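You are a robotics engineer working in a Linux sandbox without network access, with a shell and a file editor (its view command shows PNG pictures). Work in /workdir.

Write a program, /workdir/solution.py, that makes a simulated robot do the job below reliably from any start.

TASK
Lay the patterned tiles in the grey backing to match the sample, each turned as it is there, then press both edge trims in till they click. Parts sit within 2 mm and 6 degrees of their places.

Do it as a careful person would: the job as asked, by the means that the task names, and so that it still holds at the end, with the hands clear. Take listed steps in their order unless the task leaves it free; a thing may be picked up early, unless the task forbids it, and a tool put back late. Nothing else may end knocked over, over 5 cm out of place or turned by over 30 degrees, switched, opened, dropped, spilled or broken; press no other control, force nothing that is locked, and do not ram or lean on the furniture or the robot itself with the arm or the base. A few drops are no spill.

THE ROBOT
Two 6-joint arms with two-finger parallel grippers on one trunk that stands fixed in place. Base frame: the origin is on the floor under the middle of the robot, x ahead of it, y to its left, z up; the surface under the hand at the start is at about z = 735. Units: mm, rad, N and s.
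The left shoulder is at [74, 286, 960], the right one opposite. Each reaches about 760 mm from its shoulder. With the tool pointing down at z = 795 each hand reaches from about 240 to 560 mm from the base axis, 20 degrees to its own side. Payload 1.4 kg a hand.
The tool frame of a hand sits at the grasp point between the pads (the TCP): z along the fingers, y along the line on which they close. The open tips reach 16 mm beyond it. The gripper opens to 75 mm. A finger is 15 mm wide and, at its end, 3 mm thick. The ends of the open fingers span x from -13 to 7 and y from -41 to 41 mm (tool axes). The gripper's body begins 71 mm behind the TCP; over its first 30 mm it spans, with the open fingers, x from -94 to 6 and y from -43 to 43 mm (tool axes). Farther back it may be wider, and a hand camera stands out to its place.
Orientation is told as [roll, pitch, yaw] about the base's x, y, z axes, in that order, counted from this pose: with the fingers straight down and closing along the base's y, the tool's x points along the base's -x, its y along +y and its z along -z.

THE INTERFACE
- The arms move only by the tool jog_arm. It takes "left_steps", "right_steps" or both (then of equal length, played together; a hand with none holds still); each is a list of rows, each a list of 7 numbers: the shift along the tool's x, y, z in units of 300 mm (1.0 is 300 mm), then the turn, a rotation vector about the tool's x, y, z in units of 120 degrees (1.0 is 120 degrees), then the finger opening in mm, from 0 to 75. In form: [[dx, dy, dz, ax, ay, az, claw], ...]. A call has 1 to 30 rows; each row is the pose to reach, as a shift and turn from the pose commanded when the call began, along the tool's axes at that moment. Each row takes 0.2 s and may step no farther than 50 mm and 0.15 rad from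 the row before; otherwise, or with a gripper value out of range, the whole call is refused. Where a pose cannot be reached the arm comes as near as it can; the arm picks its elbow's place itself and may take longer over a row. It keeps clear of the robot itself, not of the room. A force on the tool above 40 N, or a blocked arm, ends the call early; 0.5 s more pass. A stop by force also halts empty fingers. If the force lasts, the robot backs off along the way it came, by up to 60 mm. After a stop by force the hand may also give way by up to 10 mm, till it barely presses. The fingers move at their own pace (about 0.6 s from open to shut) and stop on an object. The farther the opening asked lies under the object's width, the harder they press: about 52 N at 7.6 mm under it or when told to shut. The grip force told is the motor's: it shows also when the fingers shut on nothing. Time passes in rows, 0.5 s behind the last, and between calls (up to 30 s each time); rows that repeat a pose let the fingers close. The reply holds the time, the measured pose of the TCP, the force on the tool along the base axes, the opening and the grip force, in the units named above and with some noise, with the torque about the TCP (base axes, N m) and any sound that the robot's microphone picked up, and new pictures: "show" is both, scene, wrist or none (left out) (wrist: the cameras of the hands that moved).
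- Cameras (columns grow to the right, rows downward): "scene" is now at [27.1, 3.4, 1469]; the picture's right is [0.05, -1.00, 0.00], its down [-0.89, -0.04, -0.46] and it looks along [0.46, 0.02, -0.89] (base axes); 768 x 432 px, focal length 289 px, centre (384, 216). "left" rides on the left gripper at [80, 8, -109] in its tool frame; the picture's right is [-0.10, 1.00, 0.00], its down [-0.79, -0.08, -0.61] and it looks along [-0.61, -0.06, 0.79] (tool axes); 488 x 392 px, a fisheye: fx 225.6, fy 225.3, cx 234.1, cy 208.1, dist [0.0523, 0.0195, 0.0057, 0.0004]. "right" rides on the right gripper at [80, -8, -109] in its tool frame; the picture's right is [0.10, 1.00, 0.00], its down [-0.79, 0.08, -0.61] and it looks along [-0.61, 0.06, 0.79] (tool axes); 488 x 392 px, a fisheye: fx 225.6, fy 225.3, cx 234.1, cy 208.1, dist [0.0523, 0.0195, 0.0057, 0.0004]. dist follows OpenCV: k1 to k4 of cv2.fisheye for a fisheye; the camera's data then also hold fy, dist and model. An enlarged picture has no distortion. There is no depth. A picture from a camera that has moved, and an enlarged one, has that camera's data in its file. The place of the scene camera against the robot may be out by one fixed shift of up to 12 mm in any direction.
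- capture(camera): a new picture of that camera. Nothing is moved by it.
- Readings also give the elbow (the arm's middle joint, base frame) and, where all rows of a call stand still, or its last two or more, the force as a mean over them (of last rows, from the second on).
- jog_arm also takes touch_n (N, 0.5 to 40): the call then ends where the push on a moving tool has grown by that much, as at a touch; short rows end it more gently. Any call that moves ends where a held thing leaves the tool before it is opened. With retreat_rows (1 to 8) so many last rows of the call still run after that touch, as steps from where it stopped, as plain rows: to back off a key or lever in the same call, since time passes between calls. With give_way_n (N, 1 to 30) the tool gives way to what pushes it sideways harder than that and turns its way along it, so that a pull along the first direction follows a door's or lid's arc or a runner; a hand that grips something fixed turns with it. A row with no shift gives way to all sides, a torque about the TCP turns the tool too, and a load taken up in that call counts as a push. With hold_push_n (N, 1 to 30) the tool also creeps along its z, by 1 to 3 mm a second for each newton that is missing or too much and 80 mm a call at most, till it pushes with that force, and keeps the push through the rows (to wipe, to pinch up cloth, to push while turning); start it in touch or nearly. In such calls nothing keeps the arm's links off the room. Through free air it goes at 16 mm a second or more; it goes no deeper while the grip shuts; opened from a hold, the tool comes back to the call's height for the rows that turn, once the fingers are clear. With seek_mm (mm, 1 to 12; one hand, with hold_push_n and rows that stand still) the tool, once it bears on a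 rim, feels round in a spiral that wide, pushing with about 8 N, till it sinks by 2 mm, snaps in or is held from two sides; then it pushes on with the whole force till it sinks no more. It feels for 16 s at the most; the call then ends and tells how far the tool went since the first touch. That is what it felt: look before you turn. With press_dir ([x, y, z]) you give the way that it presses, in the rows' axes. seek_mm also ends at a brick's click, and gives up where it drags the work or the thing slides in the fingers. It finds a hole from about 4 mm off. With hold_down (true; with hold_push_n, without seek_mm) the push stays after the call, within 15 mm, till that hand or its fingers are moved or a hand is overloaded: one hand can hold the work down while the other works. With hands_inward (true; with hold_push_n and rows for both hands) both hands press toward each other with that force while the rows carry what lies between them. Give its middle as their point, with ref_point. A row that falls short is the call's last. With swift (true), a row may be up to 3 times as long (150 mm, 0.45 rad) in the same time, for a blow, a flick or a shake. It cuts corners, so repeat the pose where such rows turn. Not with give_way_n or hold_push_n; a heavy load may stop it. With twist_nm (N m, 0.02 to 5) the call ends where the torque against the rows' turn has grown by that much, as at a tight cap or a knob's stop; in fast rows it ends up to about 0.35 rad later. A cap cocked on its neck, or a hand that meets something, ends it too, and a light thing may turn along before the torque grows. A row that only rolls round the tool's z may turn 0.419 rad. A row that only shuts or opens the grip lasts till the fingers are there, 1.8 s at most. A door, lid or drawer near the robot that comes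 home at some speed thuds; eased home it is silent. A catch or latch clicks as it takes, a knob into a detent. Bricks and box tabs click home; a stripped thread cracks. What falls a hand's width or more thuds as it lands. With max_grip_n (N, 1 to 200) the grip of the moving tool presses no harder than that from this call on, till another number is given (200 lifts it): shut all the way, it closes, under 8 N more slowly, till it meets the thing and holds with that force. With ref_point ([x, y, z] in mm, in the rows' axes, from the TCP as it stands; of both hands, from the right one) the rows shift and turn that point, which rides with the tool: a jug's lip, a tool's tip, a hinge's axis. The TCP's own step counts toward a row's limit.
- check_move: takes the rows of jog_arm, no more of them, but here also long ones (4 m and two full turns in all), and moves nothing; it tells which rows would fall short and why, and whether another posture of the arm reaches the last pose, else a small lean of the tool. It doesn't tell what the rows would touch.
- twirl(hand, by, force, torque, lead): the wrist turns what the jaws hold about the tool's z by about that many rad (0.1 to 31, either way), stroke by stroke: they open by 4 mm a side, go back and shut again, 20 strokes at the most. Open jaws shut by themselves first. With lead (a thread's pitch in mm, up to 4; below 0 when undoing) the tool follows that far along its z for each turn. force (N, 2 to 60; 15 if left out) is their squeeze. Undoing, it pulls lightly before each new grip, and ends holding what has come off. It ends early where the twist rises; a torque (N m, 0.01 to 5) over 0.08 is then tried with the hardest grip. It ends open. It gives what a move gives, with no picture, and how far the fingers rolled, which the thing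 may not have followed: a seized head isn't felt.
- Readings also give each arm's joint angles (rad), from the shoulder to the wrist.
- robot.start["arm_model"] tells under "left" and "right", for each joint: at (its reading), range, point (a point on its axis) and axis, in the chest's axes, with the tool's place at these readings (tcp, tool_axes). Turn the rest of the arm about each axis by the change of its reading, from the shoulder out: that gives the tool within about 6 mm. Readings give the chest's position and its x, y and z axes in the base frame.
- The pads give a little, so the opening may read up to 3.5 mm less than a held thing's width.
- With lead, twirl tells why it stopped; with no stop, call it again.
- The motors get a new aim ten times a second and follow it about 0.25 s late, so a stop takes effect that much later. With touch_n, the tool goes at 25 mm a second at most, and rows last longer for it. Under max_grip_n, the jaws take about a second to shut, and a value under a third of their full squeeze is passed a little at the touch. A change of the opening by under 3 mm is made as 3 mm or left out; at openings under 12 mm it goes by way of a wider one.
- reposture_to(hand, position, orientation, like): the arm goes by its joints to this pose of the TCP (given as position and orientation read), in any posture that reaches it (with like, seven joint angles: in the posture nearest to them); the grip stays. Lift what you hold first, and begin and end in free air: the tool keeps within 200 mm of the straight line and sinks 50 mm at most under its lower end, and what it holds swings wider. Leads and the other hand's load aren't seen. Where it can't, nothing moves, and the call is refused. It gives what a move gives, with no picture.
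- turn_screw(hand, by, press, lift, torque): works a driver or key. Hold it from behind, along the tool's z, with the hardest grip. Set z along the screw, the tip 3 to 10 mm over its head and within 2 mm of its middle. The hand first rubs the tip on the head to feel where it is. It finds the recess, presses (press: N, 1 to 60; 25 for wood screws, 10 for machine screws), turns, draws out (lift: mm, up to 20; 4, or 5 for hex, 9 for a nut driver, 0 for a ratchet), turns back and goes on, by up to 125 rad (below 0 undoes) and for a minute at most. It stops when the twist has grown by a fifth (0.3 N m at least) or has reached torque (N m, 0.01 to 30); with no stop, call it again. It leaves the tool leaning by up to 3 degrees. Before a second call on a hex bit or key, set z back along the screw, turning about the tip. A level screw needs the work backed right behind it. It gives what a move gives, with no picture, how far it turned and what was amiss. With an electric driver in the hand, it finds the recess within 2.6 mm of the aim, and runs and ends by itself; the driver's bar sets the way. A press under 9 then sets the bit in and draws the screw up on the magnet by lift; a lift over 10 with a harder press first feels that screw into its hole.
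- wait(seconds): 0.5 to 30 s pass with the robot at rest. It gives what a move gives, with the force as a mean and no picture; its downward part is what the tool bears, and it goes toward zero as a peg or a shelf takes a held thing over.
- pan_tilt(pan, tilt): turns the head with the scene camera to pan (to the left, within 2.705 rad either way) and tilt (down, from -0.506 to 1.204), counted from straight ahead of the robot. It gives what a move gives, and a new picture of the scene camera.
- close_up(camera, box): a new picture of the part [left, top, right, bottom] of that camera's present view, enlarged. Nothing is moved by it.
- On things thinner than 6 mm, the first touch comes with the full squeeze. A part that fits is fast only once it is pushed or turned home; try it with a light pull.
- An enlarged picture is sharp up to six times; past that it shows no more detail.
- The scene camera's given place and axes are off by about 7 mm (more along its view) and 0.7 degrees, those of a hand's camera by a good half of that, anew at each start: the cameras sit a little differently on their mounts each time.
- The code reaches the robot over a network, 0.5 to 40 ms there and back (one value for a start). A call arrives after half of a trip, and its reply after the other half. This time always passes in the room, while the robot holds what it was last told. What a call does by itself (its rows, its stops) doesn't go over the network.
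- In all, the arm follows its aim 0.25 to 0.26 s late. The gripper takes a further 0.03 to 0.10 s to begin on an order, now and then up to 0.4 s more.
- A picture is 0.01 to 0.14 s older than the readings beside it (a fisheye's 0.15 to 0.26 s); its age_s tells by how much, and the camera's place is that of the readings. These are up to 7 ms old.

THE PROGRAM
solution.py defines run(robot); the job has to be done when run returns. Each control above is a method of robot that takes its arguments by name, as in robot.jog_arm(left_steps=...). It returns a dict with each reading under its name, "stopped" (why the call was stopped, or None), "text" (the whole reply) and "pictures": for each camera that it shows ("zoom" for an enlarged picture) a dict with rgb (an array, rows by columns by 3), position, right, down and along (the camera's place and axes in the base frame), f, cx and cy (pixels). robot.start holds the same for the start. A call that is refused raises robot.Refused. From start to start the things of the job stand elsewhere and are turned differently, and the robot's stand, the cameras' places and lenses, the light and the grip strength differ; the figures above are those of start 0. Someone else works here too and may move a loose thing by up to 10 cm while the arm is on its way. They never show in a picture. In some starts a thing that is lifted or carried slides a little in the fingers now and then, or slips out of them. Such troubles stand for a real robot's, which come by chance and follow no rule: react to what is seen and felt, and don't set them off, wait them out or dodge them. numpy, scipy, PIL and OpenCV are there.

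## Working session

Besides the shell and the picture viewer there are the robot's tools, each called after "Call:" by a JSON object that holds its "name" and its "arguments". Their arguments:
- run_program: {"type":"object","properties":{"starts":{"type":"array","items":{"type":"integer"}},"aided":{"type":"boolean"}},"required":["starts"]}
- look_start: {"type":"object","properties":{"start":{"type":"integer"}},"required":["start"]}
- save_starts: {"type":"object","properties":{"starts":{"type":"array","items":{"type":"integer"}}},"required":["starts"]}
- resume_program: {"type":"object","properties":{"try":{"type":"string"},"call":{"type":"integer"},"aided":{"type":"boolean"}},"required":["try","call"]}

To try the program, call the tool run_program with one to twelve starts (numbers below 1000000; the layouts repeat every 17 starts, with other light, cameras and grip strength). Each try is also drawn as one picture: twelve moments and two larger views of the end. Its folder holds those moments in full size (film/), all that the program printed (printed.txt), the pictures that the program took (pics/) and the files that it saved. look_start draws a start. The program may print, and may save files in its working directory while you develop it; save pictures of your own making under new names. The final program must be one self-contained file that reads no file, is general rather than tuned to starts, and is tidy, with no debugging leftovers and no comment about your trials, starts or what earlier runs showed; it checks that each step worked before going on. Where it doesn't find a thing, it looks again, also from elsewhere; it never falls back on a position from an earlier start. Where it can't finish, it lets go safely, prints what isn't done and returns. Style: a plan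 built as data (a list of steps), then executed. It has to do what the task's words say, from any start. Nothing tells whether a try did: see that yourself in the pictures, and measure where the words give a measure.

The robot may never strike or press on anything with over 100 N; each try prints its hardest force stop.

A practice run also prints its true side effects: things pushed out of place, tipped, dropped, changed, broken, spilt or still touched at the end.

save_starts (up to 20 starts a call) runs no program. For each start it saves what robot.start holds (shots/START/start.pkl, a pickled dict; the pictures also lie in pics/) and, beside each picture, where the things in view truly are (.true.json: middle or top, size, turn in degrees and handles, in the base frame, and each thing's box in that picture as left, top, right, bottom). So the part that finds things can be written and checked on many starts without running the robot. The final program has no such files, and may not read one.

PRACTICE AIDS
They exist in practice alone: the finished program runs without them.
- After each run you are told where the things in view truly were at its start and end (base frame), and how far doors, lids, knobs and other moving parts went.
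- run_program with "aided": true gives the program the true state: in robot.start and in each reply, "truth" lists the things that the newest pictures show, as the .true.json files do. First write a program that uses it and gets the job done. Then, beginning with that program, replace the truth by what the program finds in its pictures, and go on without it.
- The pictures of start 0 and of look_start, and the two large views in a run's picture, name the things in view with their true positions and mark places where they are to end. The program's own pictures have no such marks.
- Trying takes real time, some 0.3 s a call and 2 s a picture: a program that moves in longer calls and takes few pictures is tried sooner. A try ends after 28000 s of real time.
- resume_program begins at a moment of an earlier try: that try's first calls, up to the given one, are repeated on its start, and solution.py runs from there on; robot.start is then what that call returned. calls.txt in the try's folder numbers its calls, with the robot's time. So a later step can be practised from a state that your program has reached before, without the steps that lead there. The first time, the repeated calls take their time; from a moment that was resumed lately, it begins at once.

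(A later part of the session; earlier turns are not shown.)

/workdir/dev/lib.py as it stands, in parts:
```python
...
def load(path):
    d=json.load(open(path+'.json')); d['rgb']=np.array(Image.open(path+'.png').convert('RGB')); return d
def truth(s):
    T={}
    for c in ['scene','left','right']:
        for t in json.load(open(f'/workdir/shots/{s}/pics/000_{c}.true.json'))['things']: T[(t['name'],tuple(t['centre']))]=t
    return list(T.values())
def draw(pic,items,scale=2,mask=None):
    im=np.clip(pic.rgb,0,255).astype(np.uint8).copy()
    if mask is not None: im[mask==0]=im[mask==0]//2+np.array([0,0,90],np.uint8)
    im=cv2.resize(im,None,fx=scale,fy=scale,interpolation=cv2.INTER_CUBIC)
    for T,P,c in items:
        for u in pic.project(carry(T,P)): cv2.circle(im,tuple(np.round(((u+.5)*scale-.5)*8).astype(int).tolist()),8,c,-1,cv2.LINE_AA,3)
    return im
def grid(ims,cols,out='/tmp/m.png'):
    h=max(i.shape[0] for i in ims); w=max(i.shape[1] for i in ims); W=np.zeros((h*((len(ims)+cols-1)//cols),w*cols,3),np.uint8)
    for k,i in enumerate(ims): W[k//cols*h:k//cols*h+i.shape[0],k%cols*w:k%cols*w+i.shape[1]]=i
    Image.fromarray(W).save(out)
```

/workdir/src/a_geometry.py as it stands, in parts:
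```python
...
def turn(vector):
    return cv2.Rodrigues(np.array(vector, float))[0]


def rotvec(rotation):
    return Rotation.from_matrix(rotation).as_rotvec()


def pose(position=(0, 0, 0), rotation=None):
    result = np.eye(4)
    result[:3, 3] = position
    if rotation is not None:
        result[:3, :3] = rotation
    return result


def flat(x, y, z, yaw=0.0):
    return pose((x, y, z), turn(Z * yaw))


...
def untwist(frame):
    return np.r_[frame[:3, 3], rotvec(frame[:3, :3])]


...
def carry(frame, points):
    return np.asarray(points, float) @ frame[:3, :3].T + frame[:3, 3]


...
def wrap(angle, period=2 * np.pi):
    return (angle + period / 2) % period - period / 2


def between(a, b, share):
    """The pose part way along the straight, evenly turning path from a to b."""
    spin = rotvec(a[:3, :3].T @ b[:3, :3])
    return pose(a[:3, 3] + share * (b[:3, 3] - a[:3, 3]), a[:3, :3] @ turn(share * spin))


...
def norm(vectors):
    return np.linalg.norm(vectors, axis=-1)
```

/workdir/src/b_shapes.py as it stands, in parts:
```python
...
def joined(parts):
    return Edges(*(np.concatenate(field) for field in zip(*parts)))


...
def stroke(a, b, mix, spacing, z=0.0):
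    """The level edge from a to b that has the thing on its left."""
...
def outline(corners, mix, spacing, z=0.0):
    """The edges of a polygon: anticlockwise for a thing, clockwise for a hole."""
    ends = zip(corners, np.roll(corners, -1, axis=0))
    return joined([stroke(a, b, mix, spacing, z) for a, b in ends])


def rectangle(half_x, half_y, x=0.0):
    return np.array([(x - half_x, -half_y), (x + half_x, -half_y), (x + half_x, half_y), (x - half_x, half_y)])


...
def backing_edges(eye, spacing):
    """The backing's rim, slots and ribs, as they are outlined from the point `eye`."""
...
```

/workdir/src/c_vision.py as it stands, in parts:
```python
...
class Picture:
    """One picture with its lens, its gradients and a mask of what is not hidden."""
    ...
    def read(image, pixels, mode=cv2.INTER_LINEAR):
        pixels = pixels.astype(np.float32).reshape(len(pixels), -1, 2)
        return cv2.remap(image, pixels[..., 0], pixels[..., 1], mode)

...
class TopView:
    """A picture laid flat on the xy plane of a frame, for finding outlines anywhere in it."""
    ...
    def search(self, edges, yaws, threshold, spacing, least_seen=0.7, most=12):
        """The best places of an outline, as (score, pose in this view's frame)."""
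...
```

View /tmp/m.png

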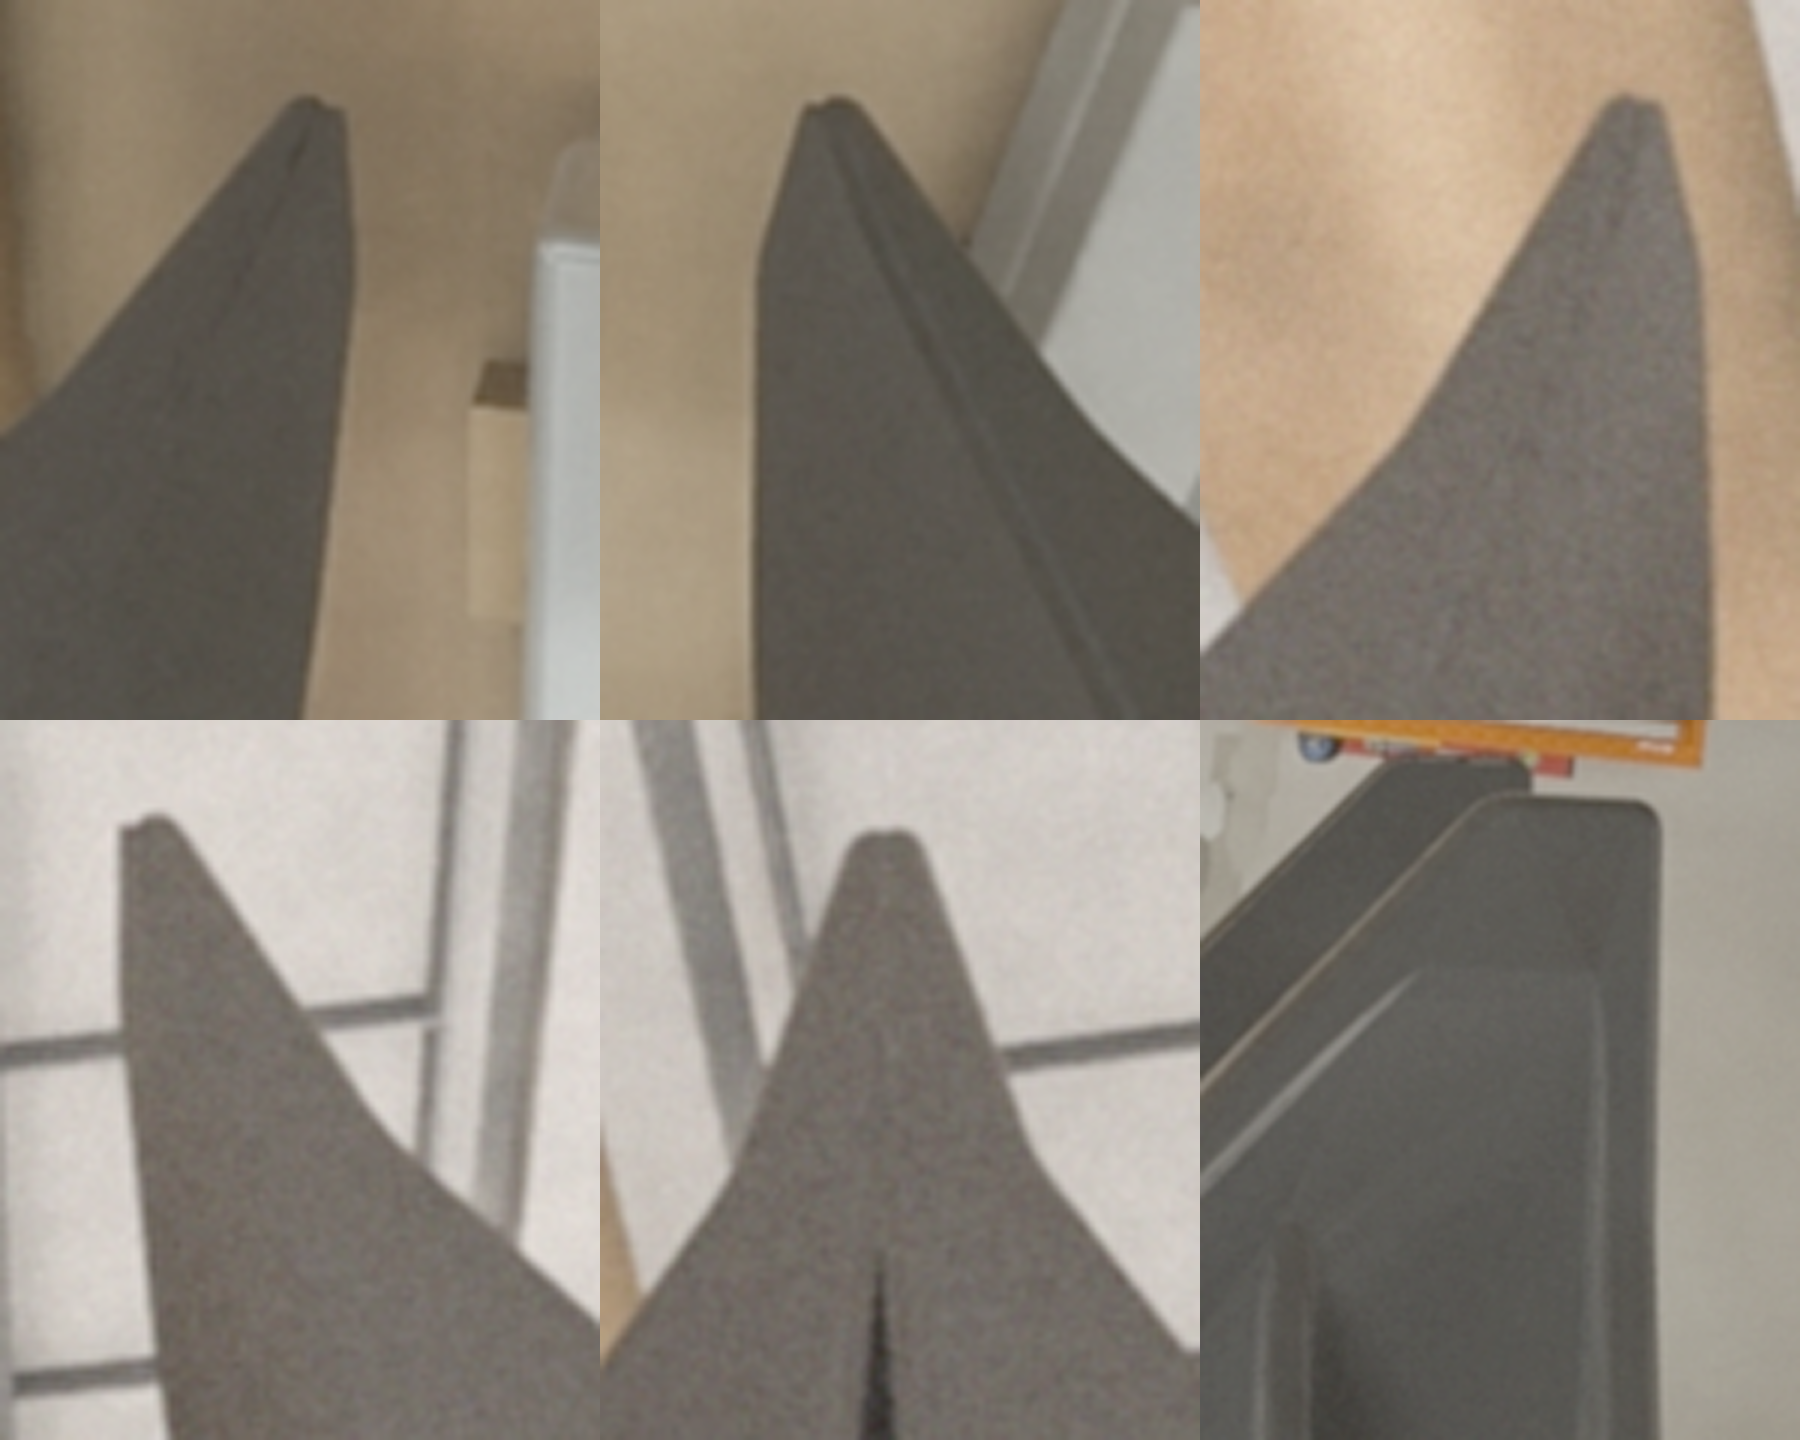

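```bash
cd /workdir; cat > dev/t1.py <<'EOF'
exec(open('/workdir/dev/lib.py').read())
def rib_lines():
    parts=[]
    for x in (-54,0,54): parts+= [stroke((x+2.5,135),(x+2.5,-135),'pale',18),stroke((x-2.5,-135),(x-2.5,135),'pale',18)]
    for y in (np.arange(6)-2.5)*54: parts+=[stroke((-54,y+2.5),(54,y+2.5),'pale',18),stroke((54,y-2.5),(-54,y-2.5),'pale',18)]
    parts.append(outline(rectangle(*BACKING_HALF),'pale',12))
    return joined(parts)
ims=[]
for s in range(17):
    st=pickle.load(open(f'shots/{s}/start.pkl','rb')); b=[t for t in truth(s) if 'backing' in t['name']][0]['centre']
    for c in('left','right'):
        t0=time.time(); pic=Picture(st['pictures'][c])
        plane=flat(0,0,765); V=TopView(pic,inv(pic.told)@plane,(150,750),(-400,500),2.5)
        f=V.search(rib_lines(),np.arange(-90,90,3)*DEG,0.1,30,least_seen=.6,most=3)
        best=None
        for sc,F in f:
            T=inv(pic.told)@plane@F
            for reaches in((9,7,5),(4,3,2,1.5)):
                r=pic.fit(T,backing_edges(inv(T)[:3,3],6),reaches,[20,20,20,.06,.06,.1]); T=r.frame
            if best is None or r.count>best.count: best=r
        W=pic.told@best.frame
        print(s,c,[(round(a,2),(F[:2,3]-b[:2]).round().tolist()) for a,F in f],'sup %.2f'%best.support,best.count,W[:3,3]-[b[0],b[1],765],rotvec(W[:3,:3])/DEG,'%.1fs'%(time.time()-t0))
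        ims.append(draw(pic,[(best.frame,backing_edges(inv(best.frame)[:3,3],12).points,(255,0,0))],1))
grid(ims[:16],4)
EOF
python3 dev/t1.py
```

```text
0 left [(0.5, [0.0, -20.0]), (0.46, [0.0, 35.0]), (0.43, [0.0, 88.0])] sup 0.83 644 [ -4.91 -19.01   5.82] [-2.34  0.21 -0.13] 1.2s
0 right [(0.67, [-18.0, 2.0]), (0.5, [-18.0, -52.0]), (0.48, [-18.0, 55.0])] sup 0.96 740 [-18.78   2.44  -1.87] [0.58 2.61 1.32] 1.2s
1 left [(0.62, [0.0, -10.0]), (0.47, [-5.0, -65.0]), (0.43, [8.0, 45.0])] sup 0.94 731 [-2.54 -8.3   6.54] [ 0.11 -2.61 -7.  ] 1.2s
1 right [(0.67, [-12.0, 2.0]), (0.5, [-12.0, -50.0]), (0.47, [-12.0, 58.0])] sup 0.99 763 [-14.83   0.86   2.86] [0.55 2.16 0.66] 1.2s
2 left [(0.76, [2.0, 5.0]), (0.6, [2.0, -48.0]), (0.57, [2.0, 60.0])] sup 0.91 705 [ 2.66  4.23 -3.63] [1.19 0.21 0.51] 1.2s
2 right [(0.24, [-248.0, 28.0]), (0.24, [-255.0, -102.0]), (0.23, [290.0, -242.0])] sup 0.27 207 [ 283.79 -242.12    4.55] [ -1.42   1.7  -11.13] 1.1s
3 left [(0.53, [8.0, 0.0]), (0.49, [2.0, 52.0]), (0.43, [15.0, -55.0])] sup 0.70 545 [ 6.28 -0.67  1.77] [-2.28 -0.23  5.6 ] 1.1s
3 right [(0.41, [45.0, 2.0]), (0.37, [-235.0, -135.0]), (0.34, [50.0, 65.0])] sup 0.85 652 [ 36.07 -10.1    9.27] [ 0.94 -0.77 -2.39] 1.1s
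4 left [(0.47, [-10.0, 10.0]), (0.37, [-12.0, 65.0]), (0.37, [-65.0, 8.0])] sup 0.74 573 [-9.46 56.49 -9.36] [-0.07  4.63  0.98] 1.1s
4 right [(0.48, [-15.0, -12.0]), (0.41, [-15.0, -65.0]), (0.37, [-15.0, 40.0])] sup 0.85 655 [-11.98  -6.52 -10.92] [-1.02  2.79 -0.06] 1.1s
5 left [(0.5, [-5.0, 12.0]), (0.45, [-10.0, 68.0]), (0.43, [0.0, -40.0])] sup 0.82 635 [-1.71 12.24 -5.71] [-0.13  2.52  4.6 ] 1.1s
5 right [(0.66, [-10.0, -2.0]), (0.51, [-10.0, -55.0]), (0.49, [-65.0, 0.0])] sup 0.89 690 [-11.16   0.22  -3.43] [0.01 3.04 0.4 ] 1.1s
6 left [(0.64, [0.0, 5.0]), (0.51, [-2.0, -50.0]), (0.47, [2.0, 58.0])] sup 0.88 678 [-3.63  4.27  3.63] [ 1.36 -1.19 -0.91] 1.1s
6 right [(0.37, [-272.0, 88.0]), (0.35, [-268.0, -10.0]), (0.35, [-270.0, 45.0])] sup 0.31 214 [-266.68   -4.77   -6.4 ] [ 1.44 -5.4   2.37] 1.1s
7 left [(0.53, [15.0, -15.0]), (0.42, [20.0, -78.0]), (0.42, [18.0, -45.0])] sup 0.95 643 [ 7.51 -4.91 11.77] [-1.62  2.9   2.35] 1.1s
7 right [(0.67, [12.0, 5.0]), (0.5, [10.0, -50.0]), (0.49, [12.0, 60.0])] sup 0.99 766 [9.45 0.31 2.63] [ 0.54  0.53 -1.84] 1.1s
8 left [(0.77, [2.0, -10.0]), (0.61, [2.0, 42.0]), (0.6, [2.0, -65.0])] sup 0.92 709 [  0.85 -10.13   1.85] [-0.49 -1.11 -0.81] 1.2s
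8 right [(0.51, [-5.0, -5.0]), (0.43, [-5.0, -58.0]), (0.42, [-5.0, 48.0])] sup 1.00 771 [ -3.98   3.45 -11.26] [0.07 1.93 1.  ] 1.2s
9 left [(0.73, [-5.0, -5.0]), (0.58, [-2.0, 48.0]), (0.57, [-8.0, -60.0])] sup 0.99 763 [-4.93 -5.56 -0.31] [-0.74  0.56 -1.97] 1.1s
9 right [(0.54, [20.0, 10.0]), (0.43, [30.0, 68.0]), (0.42, [15.0, -25.0])] sup 0.92 714 [11.91  5.85 17.42] [ 4.16  2.5  -7.5 ] 1.1s
10 left [(0.77, [-18.0, 5.0]), (0.59, [-15.0, -48.0]), (0.57, [-20.0, 60.0])] sup 1.00 774 [-17.27   6.24  -0.41] [-0.06  5.94  2.28] 1.2s
10 right [(0.53, [0.0, -18.0]), (0.45, [0.0, -70.0]), (0.39, [52.0, -18.0])] sup 1.00 772 [  0.48 -13.1   -7.43] [-1.38  0.14  0.38] 1.1s
11 left [(0.45, [-5.0, 30.0]), (0.44, [-10.0, 82.0]), (0.43, [2.0, -25.0])] sup 0.87 672 [ -5.01 -23.21  11.09] [-5.06  0.23  3.39] 1.2s
11 right [(0.44, [8.0, -12.0]), (0.4, [8.0, -68.0]), (0.35, [62.0, -12.0])] sup 0.98 760 [11.21 -9.86 -8.23] [-2.6  -1.88 -1.89] 1.2s
12 left [(0.5, [15.0, -22.0]), (0.41, [12.0, 32.0]), (0.36, [375.0, -45.0])] sup 0.92 711 [  9.16 -21.21   8.81] [-1.91 -3.44  1.9 ] 1.2s
12 right [(0.4, [18.0, 25.0]), (0.33, [20.0, 58.0]), (0.3, [15.0, -30.0])] sup 0.97 753 [ 9.63 18.65 17.23] [ 3.66 -1.36 -1.12] 1.2s
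13 left [(0.84, [0.0, 10.0]), (0.62, [0.0, -45.0]), (0.57, [0.0, 62.0])] sup 0.99 768 [-0.24  8.95 -0.1 ] [ 1.16  0.11 -0.17] 1.2s
13 right [(0.85, [10.0, 8.0]), (0.62, [8.0, 60.0]), (0.62, [12.0, -48.0])] sup 0.99 766 [ 9.52  6.98 -1.17] [-0.23 -3.95  2.64] 1.2s
14 left [(0.64, [12.0, -22.0]), (0.52, [8.0, 32.0]), (0.44, [0.0, 88.0])] sup 0.94 727 [ 12.15 -20.53   0.3 ] [-3.26 -1.77  6.39] 1.2s
14 right [(0.38, [-10.0, -18.0]), (0.36, [-8.0, -72.0]), (0.33, [-92.0, 55.0])] sup 0.95 738 [ -8.68 -14.1  -11.16] [-1.57  3.64  1.37] 1.2s
15 left [(0.69, [-22.0, 5.0]), (0.53, [-22.0, 58.0]), (0.49, [-22.0, -50.0])] sup 1.00 774 [-23.61   4.13   7.57] [-0.84  4.52  0.35] 1.2s
15 right [(0.28, [15.0, 35.0]), (0.27, [-42.0, 35.0]), (0.26, [142.0, 85.0])] sup 0.62 479 [ 9.48 25.96 19.84] [ 0.69 -3.59 -0.32] 1.2s
16 left [(0.68, [5.0, -22.0]), (0.57, [5.0, 32.0]), (0.48, [2.0, -75.0])] sup 0.99 765 [  3.38 -21.37   0.19] [-3.2  -1.07 -1.7 ] 1.2s
16 right [(0.5, [2.0, 18.0]), (0.44, [2.0, 52.0]), (0.37, [2.0, -38.0])] sup 1.00 771 [-0.25 14.66  7.58] [ 2.41 -1.7   1.88] 1.2s
```

View /tmp/m.png

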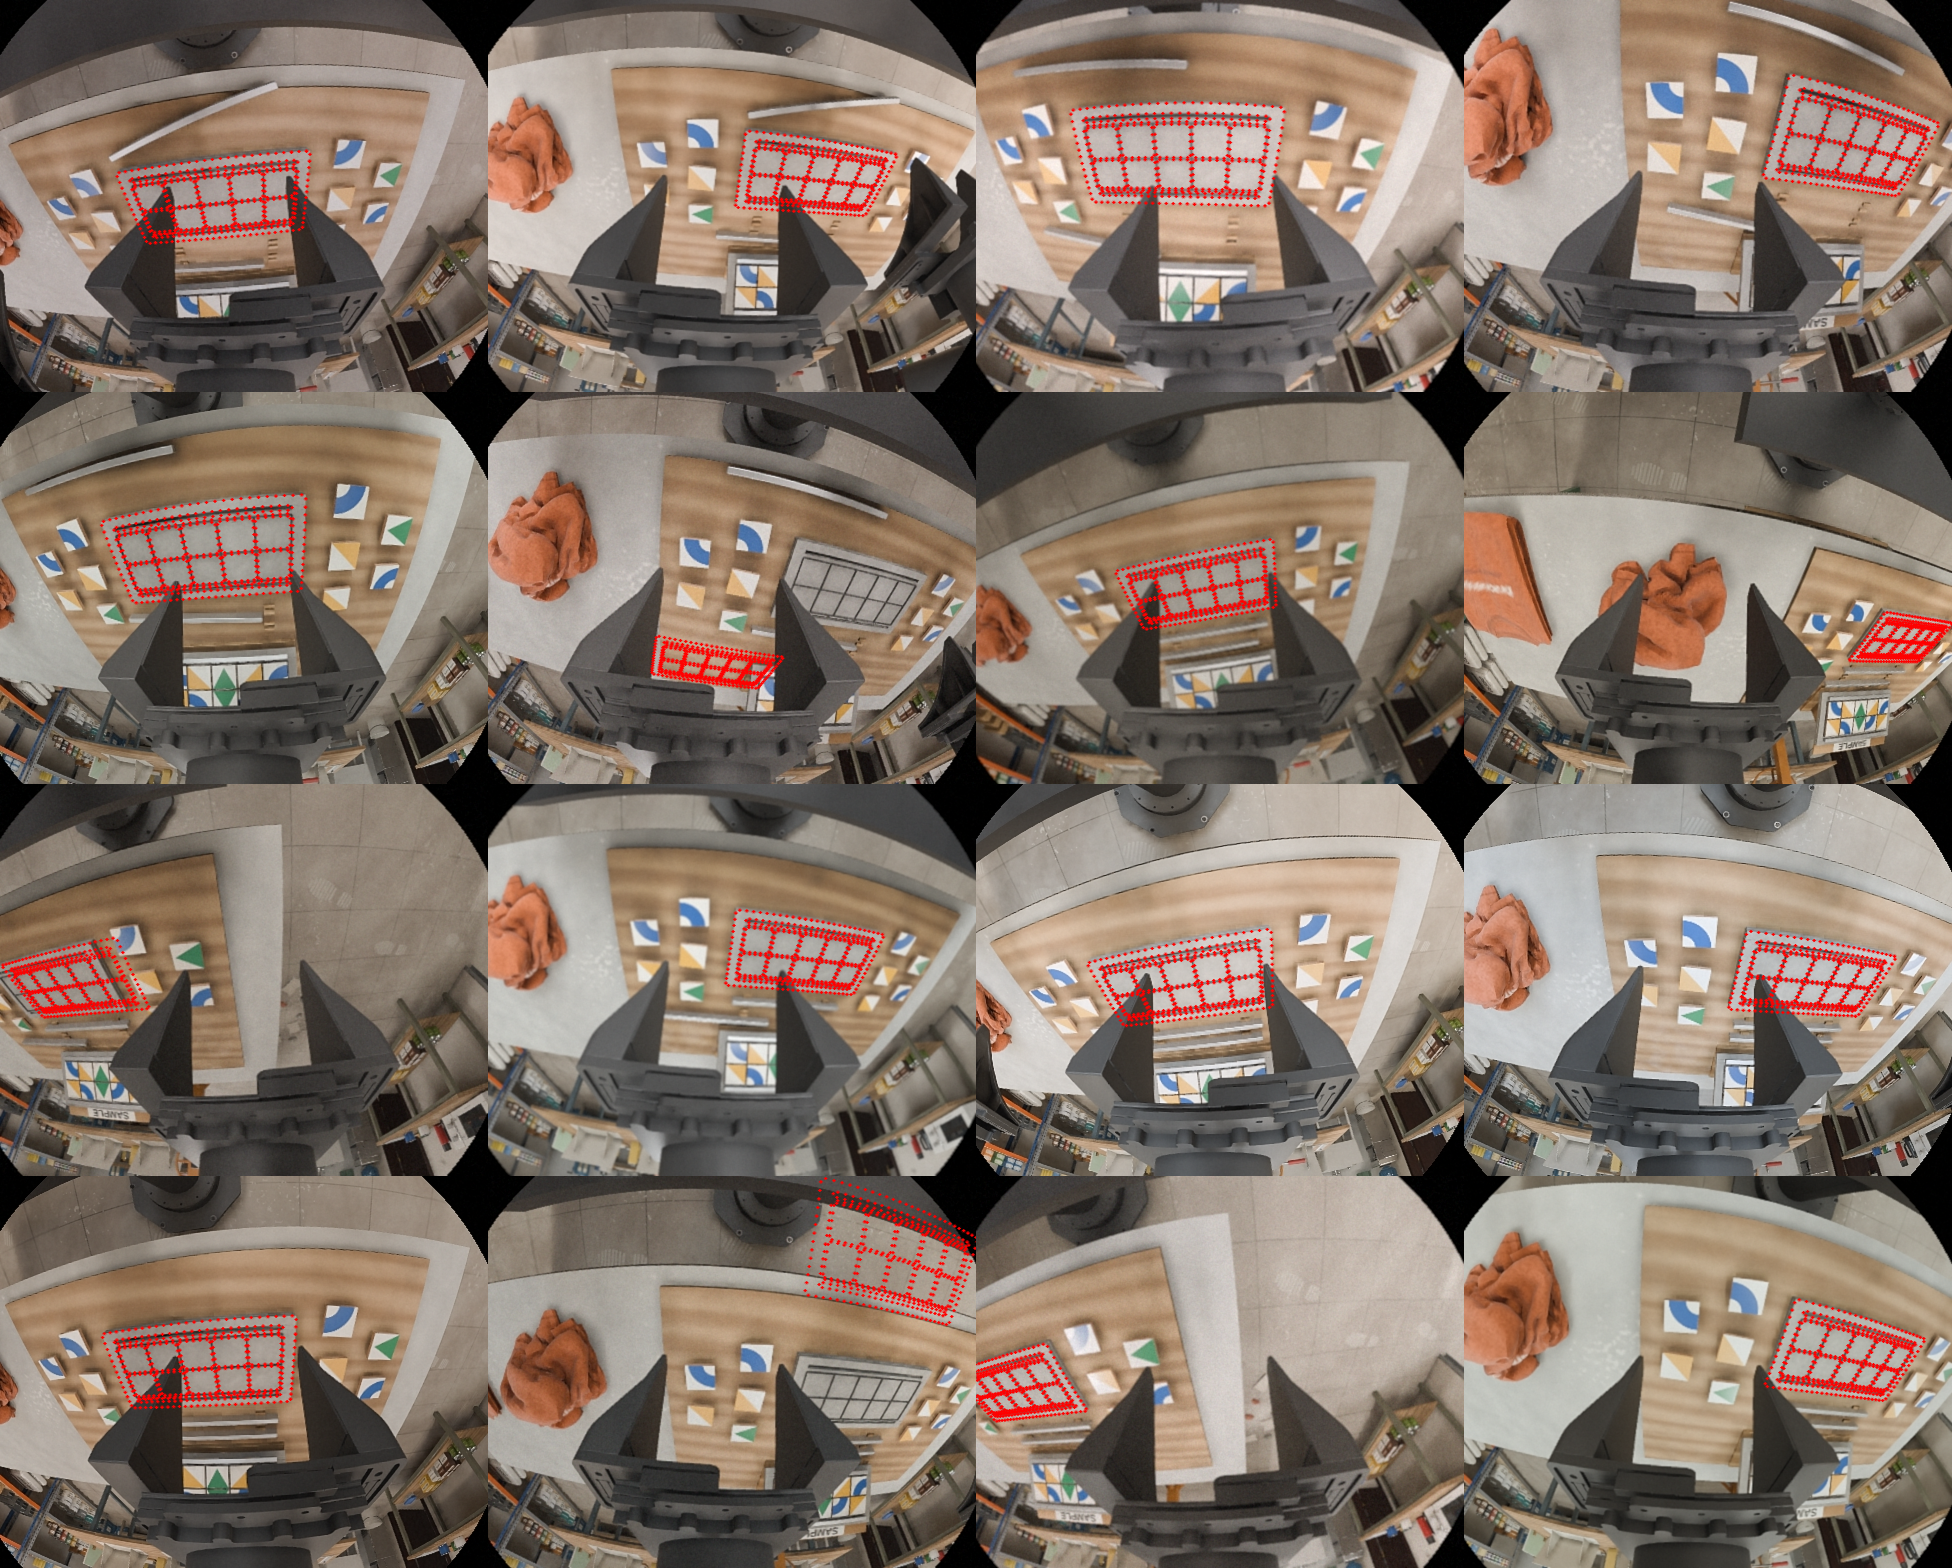

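```bash
cd /workdir; cat > src/d_chain.py <<'EOF'

# ---------------------------------------------------------------- kinematics

MOVING_JOINTS = [0, 1, 3, 4, 5, 6]
LEAST_BEND = 0.42


def angle_about(axis, a, b):
    return np.arctan2(axis @ np.cross(a, b), a @ b - (a @ axis) * (b @ axis))


class Chain:
    """One arm's joints: a swivel, three parallel hinges, and two wrist axes that meet."""

    def __init__(self, start, side):
        model = start["arm_model"][side]
        chest = pose(start["chest position"], np.array(start["chest axes"]).T)
        self.home = np.array(model["at"])[MOVING_JOINTS]
        self.limits = np.array(model["range"])[MOVING_JOINTS]
        self.points = carry(chest, np.array(model["point"])[MOVING_JOINTS])
        axes = np.array(model["axis"])[MOVING_JOINTS] @ chest[:3, :3].T
        self.axes = axes / norm(axes)[:, None]
        self.tool = chest @ pose(model["tcp"], Rotation.from_matrix(np.array(model["tool_axes"]).T).as_matrix())
        self.wrist = self.points[4] + self.axes[4] * ((self.points[5] - self.points[4]) @ self.axes[4])
        self.wrist_in_tool = carry(inv(self.tool), self.wrist)
        self.upper, self.fore = np.diff(self.points[1:4], axis=0)
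        self.bend = angle_about(self.axes[2], self.upper, self.fore)

    def forward(self, angles):
        """The tool's pose, and its Jacobian: shift and turn along the base axes per joint."""
        frame, points, axes = np.eye(4), [], []
        for point, axis, change in zip(self.points, self.axes, angles - self.home):
            points.append(carry(frame, point))
            axes.append(frame[:3, :3] @ axis)
            rotation = turn(axis * change)
            frame = frame @ pose(point - rotation @ point, rotation)
        frame = frame @ self.tool
        return frame, np.r_[np.cross(axes, frame[:3, 3] - points).T, np.transpose(axes)]

    def inverse(self, frame):
        """The joint angles for a tool pose, and how far (rad) they keep from the nearest limit."""
        swivel_axis, hinge, _, _, yaw_axis, roll_axis = self.axes
        foot, shoulder, _, knuckle = self.points[:4]
        wrist = carry(frame, self.wrist_in_tool) - foot
        swivel = angle_about(swivel_axis, self.wrist - foot, wrist)
        back = turn(-swivel * swivel_axis)
        spin = back @ frame[:3, :3] @ self.tool[:3, :3].T
        pointing = spin @ roll_axis
        sense = np.sign(hinge @ np.cross(yaw_axis, roll_axis))
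        yaw = sense * (np.arcsin(np.clip(hinge @ pointing, -1, 1)) - np.arcsin(hinge @ roll_axis))
        yawed = turn(yaw * yaw_axis)
        pitch = angle_about(hinge, yawed @ roll_axis, pointing)
        pitched = turn(pitch * hinge)
        roll = angle_about(roll_axis, yaw_axis, (pitched @ yawed).T @ spin @ yaw_axis)
        reach = foot + back @ wrist - pitched @ (self.wrist - knuckle) - shoulder
        a, b = norm(self.upper), norm(self.fore)
        cosine = (reach @ reach - a * a - b * b) / (2 * a * b)
        bend = np.arccos(np.clip(cosine, -1, 1))
        elbow = bend - self.bend
        lift = angle_about(hinge, self.upper + turn(elbow * hinge) @ self.fore, reach)
        angles = self.home + (swivel, lift, elbow, pitch - lift - elbow, yaw, roll)
        middle = self.limits.mean(axis=1)
        angles = middle + wrap(angles - middle)
        room = min((angles - self.limits[:, 0]).min(), (self.limits[:, 1] - angles).min())
        return angles, min(room, (bend - LEAST_BEND - max(0, cosine - 1)) / 2)

EOF
cat > dev/arm0.py <<'EOF'

import pickle
class Arm0:
    def __init__(s,robot,n):
        s.r=robot; s.n=n; s.chain=Chain(robot.start,n); s.take(robot.start); s.cmd=s.read.copy(); s.g=75.
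    def take(s,rep):
        s.rep={k:v for k,v in rep.items() if k!='pictures'}
        s.read=pose(rep[s.n+'_position'],Rotation.from_euler('xyz',rep[s.n+'_orientation']).as_matrix()@DOWN)
    def run(s,poses,g=None,**kw):
        if g is not None: s.g=g
        for k in range(0,len(poses),30):
            rows=[[float(v) for v in np.r_[untwist(inv(s.cmd)@p)/np.repeat([300,120*DEG],3),s.g]] for p in poses[k:k+30]]
            rep=s.r.jog_arm(**{s.n+'_steps':rows},**kw); s.cmd=poses[k:k+30][-1]; s.take(rep)
            if rep['stopped'] or 'out of reach' in rep['text']: print('!!',rep['stopped'],[l for l in rep['text'].split('\n') if 'reach' in l])
        return rep
    def path(s,a,b,step=35):
        d=untwist(inv(a)@b); n=int(max(1,np.ceil(norm(d[:3])/step),np.ceil(norm(d[3:])/.14)))
        return [between(a,b,k/n) for k in range(1,n+1)]
    def go(s,T,hold=2,g=None,step=35,**kw):
        return s.run(s.path(s.cmd,T,step)+[T]*hold,g,**kw)
def tool(x,y,z,yaw=0,pitch=0,roll=0): return pose((x,y,z),turn(Z*yaw*DEG)@DOWN@turn(Y*pitch*DEG)@turn(X*roll*DEG))
EOF
cat > dev/t2.py <<'EOF'
exec(open('/workdir/dev/lib.py').read())
st=pickle.load(open('shots/3/start.pkl','rb'))
for n in('left','right'):
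    C=Chain(st,n); rng=np.random.default_rng(0); e=[]
    t0=time.time()
    for i in range(300):
        q=C.home+rng.uniform(-.5,.5,6); T,J=C.forward(q); q2,m=C.inverse(T); e.append(abs(q-q2).max())
    print(np.max(e),np.median(e),(time.time()-t0)/300,C.bend,C.wrist_in_tool)
EOF
python3 dev/t2.py
cat src/*.py dev/arm0.py > solution.py; cat >> solution.py <<'EOF'
def run(robot):
    b=[t for t in robot.start['truth'] if 'backing' in t['name']][0]['centre']
    A={n:Arm0(robot,n) for n in('left','right')}; out=[]
    rng=np.random.default_rng(1)
    def cap(a,tag,box=None):
        rep=robot.capture(camera=a.n) if box is None else robot.close_up(camera=a.n,box=box)
        out.append((tag,a.n,a.cmd,a.rep,list(rep['pictures'].values())[0]))
    for n,sg in(('left',1),('right',-1)):
        a=A[n]; o=A['right' if n=='left' else 'left']
        o.go(tool(250,-sg*380,980))
        k=0
        while k<14:
            T=tool(b[0]+rng.uniform(-110,110),b[1]+sg*rng.uniform(-100,220),rng.choice([815,820,860,930]),rng.uniform(-120,120),rng.uniform(-25,25),rng.uniform(-15,15))
            if min(a.chain.inverse(p)[1] for p in a.path(a.cmd,T))<0.03: continue
            k+=1; a.go(T); cap(a,'cal')
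            if k<3: a.take(robot.wait(seconds=2)); cap(a,'again')
        a.go(tool(b[0]-30,b[1]+sg*100,830),hold=0)
        T=tool(b[0]-30,b[1]+sg*100,810); q=a.chain.inverse(T)[0]
        off=np.array([.015,-.02,-.02,.04,.025,.025])
        for k in range(6):
            S=a.chain.forward(q+off)[0]
            a.run(a.path(a.cmd,S,8)+[S]+[between(S,T,u) for u in(.4,.7,.9,1,1,1)]); cap(a,'uni')
        for k in range(5):
            amp=np.array([.016,.016,.016,.018,.028,.022])*rng.choice([-1,1],6)
            a.run([a.chain.forward(q+amp*(1-i/10)*(-1)**i)[0] for i in range(10) for _ in(0,1)]+[T,T]); cap(a,'dither')
        a.go(tool(b[0]-150,b[1]+sg*100,830))
        for g in(75,50,25):
            a.go(a.cmd,g=g,hold=4); cap(a,'gap',[140,130,330,260])
        a.go(a.cmd,g=75)
    pickle.dump((robot.start,out),open('out.pkl','wb'))
EOF
```

```text
0.00031937462925496485 2.6209027922274863e-05 0.0002439737319946289 1.2257092694451979 [ -43.99    0.02 -166.3 ]
0.000111588098426596 1.052998060163679e-05 0.00024404605229695638 1.5494613738580434 [ -43.95    0.04 -166.27]
```

Call:
{"name": "run_program", "arguments": {"starts": [1,8,11], "aided": true}}

```text
start 1: the program ran to its end; ended at 205 s after 128 calls; force stops 0; side effects: none; picture: runs/005_start1/film.png
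truly, at the start (base frame, mm): yellow patterned tile middle [385.0, -150.0, 759.0], turned 87.0 degrees; blue patterned tile middle [295.0, 300.0, 759.0], turned -93.0 degrees; green patterned tile middle [340.0, 390.0, 759.0], turned 177.0 degrees; blue patterned tile middle [340.0, -240.0, 759.0], turned -177.0 degrees; yellow patterned tile middle [385.0, 300.0, 759.0], turned -90.0 degrees; blue patterned tile middle [295.0, -150.0, 759.0], turned 3.0 degrees; yellow patterned tile middle [430.0, -240.0, 759.0], turned -93.0 degrees; green patterned tile middle [475.0, -150.0, 759.0], turned 180.0 degrees; yellow patterned tile middle [475.0, 300.0, 759.0], turned 93.0 degrees; blue patterned tile middle [430.0, 390.0, 759.0], turned 90.0 degrees; aluminium edge trim middle [223.0, -37.0, 757.0], turned -94.0 degrees; aluminium edge trim middle [554.0, -101.0, 757.0], turned 79.0 degrees; grey tile backing middle [365.0, 75.0, 758.0], turned -90.0 degrees; tiling kit board middle [465.0, 75.0, 745.0], turned -90.0 degrees; finished border sample middle [660.0, 75.0, 830.0], turned -90.0 degrees; orange work t-shirt middle [360.0, -554.0, 776.0], its own corners (two of the hem, then the upper outer ends) [[224.0, -510.0, 737.0], [360.0, -536.0, 736.0], [274.0, -631.0, 738.0], [290.0, -475.0, 736.0]], the middle of its top edge [499.0, -563.0, 744.0], 13% lying open
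truly, at the end (base frame, mm): yellow patterned tile middle [385.0, -150.0, 759.0], turned 87.0 degrees; blue patterned tile middle [295.0, 300.0, 759.0], turned -93.0 degrees; green patterned tile middle [340.0, 390.0, 759.0], turned 177.0 degrees; blue patterned tile middle [340.0, -240.0, 759.0], turned -177.0 degrees; yellow patterned tile middle [385.0, 300.0, 759.0], turned -90.0 degrees; blue patterned tile middle [295.0, -150.0, 759.0], turned 3.0 degrees; yellow patterned tile middle [430.0, -240.0, 759.0], turned -93.0 degrees; green patterned tile middle [475.0, -150.0, 759.0], turned 180.0 degrees; yellow patterned tile middle [475.0, 300.0, 759.0], turned 93.0 degrees; blue patterned tile middle [430.0, 390.0, 759.0], turned 90.0 degrees; aluminium edge trim middle [223.0, -37.0, 757.0], turned -94.0 degrees; aluminium edge trim middle [554.0, -101.0, 757.0], turned 79.0 degrees; grey tile backing middle [365.0, 75.0, 758.0], turned -90.0 degrees; tiling kit board middle [465.0, 75.0, 745.0], turned -90.0 degrees

start 8: the program ran to its end; ended at 211 s after 128 calls; force stops 0; side effects: none; picture: runs/005_start8/film.png
truly, at the start (base frame, mm): yellow patterned tile middle [385.0, -200.0, 759.0], turned 87.0 degrees; blue patterned tile middle [295.0, 250.0, 759.0], turned -93.0 degrees; green patterned tile middle [340.0, 340.0, 759.0], turned 177.0 degrees; blue patterned tile middle [340.0, -290.0, 759.0], turned -177.0 degrees; yellow patterned tile middle [385.0, 250.0, 759.0], turned -90.0 degrees; blue patterned tile middle [295.0, -200.0, 759.0], turned 3.0 degrees; yellow patterned tile middle [430.0, -290.0, 759.0], turned -93.0 degrees; green patterned tile middle [475.0, -200.0, 759.0], turned -180.0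 degrees; yellow patterned tile middle [475.0, 250.0, 759.0], turned 93.0 degrees; blue patterned tile middle [430.0, 340.0, 759.0], turned 90.0 degrees; aluminium edge trim middle [495.0, 25.0, 757.0], turned -90.0 degrees; aluminium edge trim middle [540.0, 25.0, 757.0], turned -90.0 degrees; grey tile backing middle [365.0, 25.0, 758.0], turned -90.0 degrees; tiling kit board middle [465.0, 25.0, 745.0], turned -90.0 degrees; orange work t-shirt middle [360.0, -604.0, 776.0], its own corners (two of the hem, then the upper outer ends) [[224.0, -560.0, 737.0], [360.0, -586.0, 736.0], [274.0, -681.0, 738.0], [290.0, -525.0, 736.0]], the middle of its top edge [499.0, -613.0, 744.0], 13% lying open; finished border sample middle [660.0, 25.0, 830.0], turned -90.0 degrees
truly, at the end (base frame, mm): yellow patterned tile middle [385.0, -200.0, 759.0], turned 87.0 degrees; blue patterned tile middle [295.0, 250.0, 759.0], turned -93.0 degrees; green patterned tile middle [340.0, 340.0, 759.0], turned 177.0 degrees; blue patterned tile middle [340.0, -290.0, 759.0], turned -177.0 degrees; yellow patterned tile middle [385.0, 250.0, 759.0], turned -90.0 degrees; blue patterned tile middle [295.0, -200.0, 759.0], turned 3.0 degrees; yellow patterned tile middle [430.0, -290.0, 759.0], turned -93.0 degrees; green patterned tile middle [475.0, -200.0, 759.0], turned -180.0 degrees; yellow patterned tile middle [475.0, 250.0, 759.0], turned 93.0 degrees; blue patterned tile middle [430.0, 340.0, 759.0], turned 90.0 degrees; aluminium edge trim middle [495.0, 25.0, 757.0], turned -90.0 degrees; aluminium edge trim middle [540.0, 25.0, 757.0], turned -90.0 degrees; grey tile backing middle [365.0, 25.0, 758.0], turned -90.0 degrees; tiling kit board middle [465.0, 25.0, 745.0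], turned -90.0 degrees

start 11: the program ran to its end; ended at 211 s after 128 calls; force stops 0; side effects: none; picture: runs/005_start11/film.png
truly, at the start (base frame, mm): yellow patterned tile middle [385.0, -200.0, 759.0], turned 87.0 degrees; blue patterned tile middle [295.0, 250.0, 759.0], turned -93.0 degrees; green patterned tile middle [340.0, 340.0, 759.0], turned 177.0 degrees; blue patterned tile middle [340.0, -290.0, 759.0], turned -177.0 degrees; yellow patterned tile middle [385.0, 250.0, 759.0], turned -90.0 degrees; blue patterned tile middle [295.0, -200.0, 759.0], turned 3.0 degrees; yellow patterned tile middle [430.0, -290.0, 759.0], turned -93.0 degrees; green patterned tile middle [475.0, -200.0, 759.0], turned -180.0 degrees; yellow patterned tile middle [475.0, 250.0, 759.0], turned 93.0 degrees; blue patterned tile middle [430.0, 340.0, 759.0], turned 90.0 degrees; aluminium edge trim middle [495.0, 25.0, 757.0], turned -90.0 degrees; aluminium edge trim middle [540.0, 25.0, 757.0], turned -90.0 degrees; grey tile backing middle [365.0, 25.0, 758.0], turned -90.0 degrees; tiling kit board middle [465.0, 25.0, 745.0], turned -90.0 degrees; finished border sample middle [660.0, 25.0, 830.0], turned -90.0 degrees; orange work t-shirt middle [360.0, -604.0, 776.0], its own corners (two of the hem, then the upper outer ends) [[224.0, -560.0, 737.0], [360.0, -586.0, 736.0], [274.0, -681.0, 738.0], [290.0, -525.0, 736.0]], the middle of its top edge [499.0, -613.0, 744.0], 13% lying open
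truly, at the end (base frame, mm): yellow patterned tile middle [385.0, -200.0, 759.0], turned 87.0 degrees; blue patterned tile middle [295.0, 250.0, 759.0], turned -93.0 degrees; green patterned tile middle [340.0, 340.0, 759.0], turned 177.0 degrees; blue patterned tile middle [340.0, -290.0, 759.0], turned -177.0 degrees; yellow patterned tile middle [385.0, 250.0, 759.0], turned -90.0 degrees; blue patterned tile middle [295.0, -200.0, 759.0], turned 3.0 degrees; yellow patterned tile middle [430.0, -290.0, 759.0], turned -93.0 degrees; green patterned tile middle [475.0, -200.0, 759.0], turned -180.0 degrees; yellow patterned tile middle [475.0, 250.0, 759.0], turned 93.0 degrees; blue patterned tile middle [430.0, 340.0, 759.0], turned 90.0 degrees; aluminium edge trim middle [495.0, 25.0, 757.0], turned -90.0 degrees; aluminium edge trim middle [540.0, 25.0, 757.0], turned -90.0 degrees; grey tile backing middle [365.0, 25.0, 758.0], turned -90.0 degrees; tiling kit board middle [465.0, 25.0, 745.0], turned -90.0 degrees
```

```bash
ls /workdir/runs
```

```text
002_start1
003_start7
004_start7
005_start1
005_start11
005_start8
```

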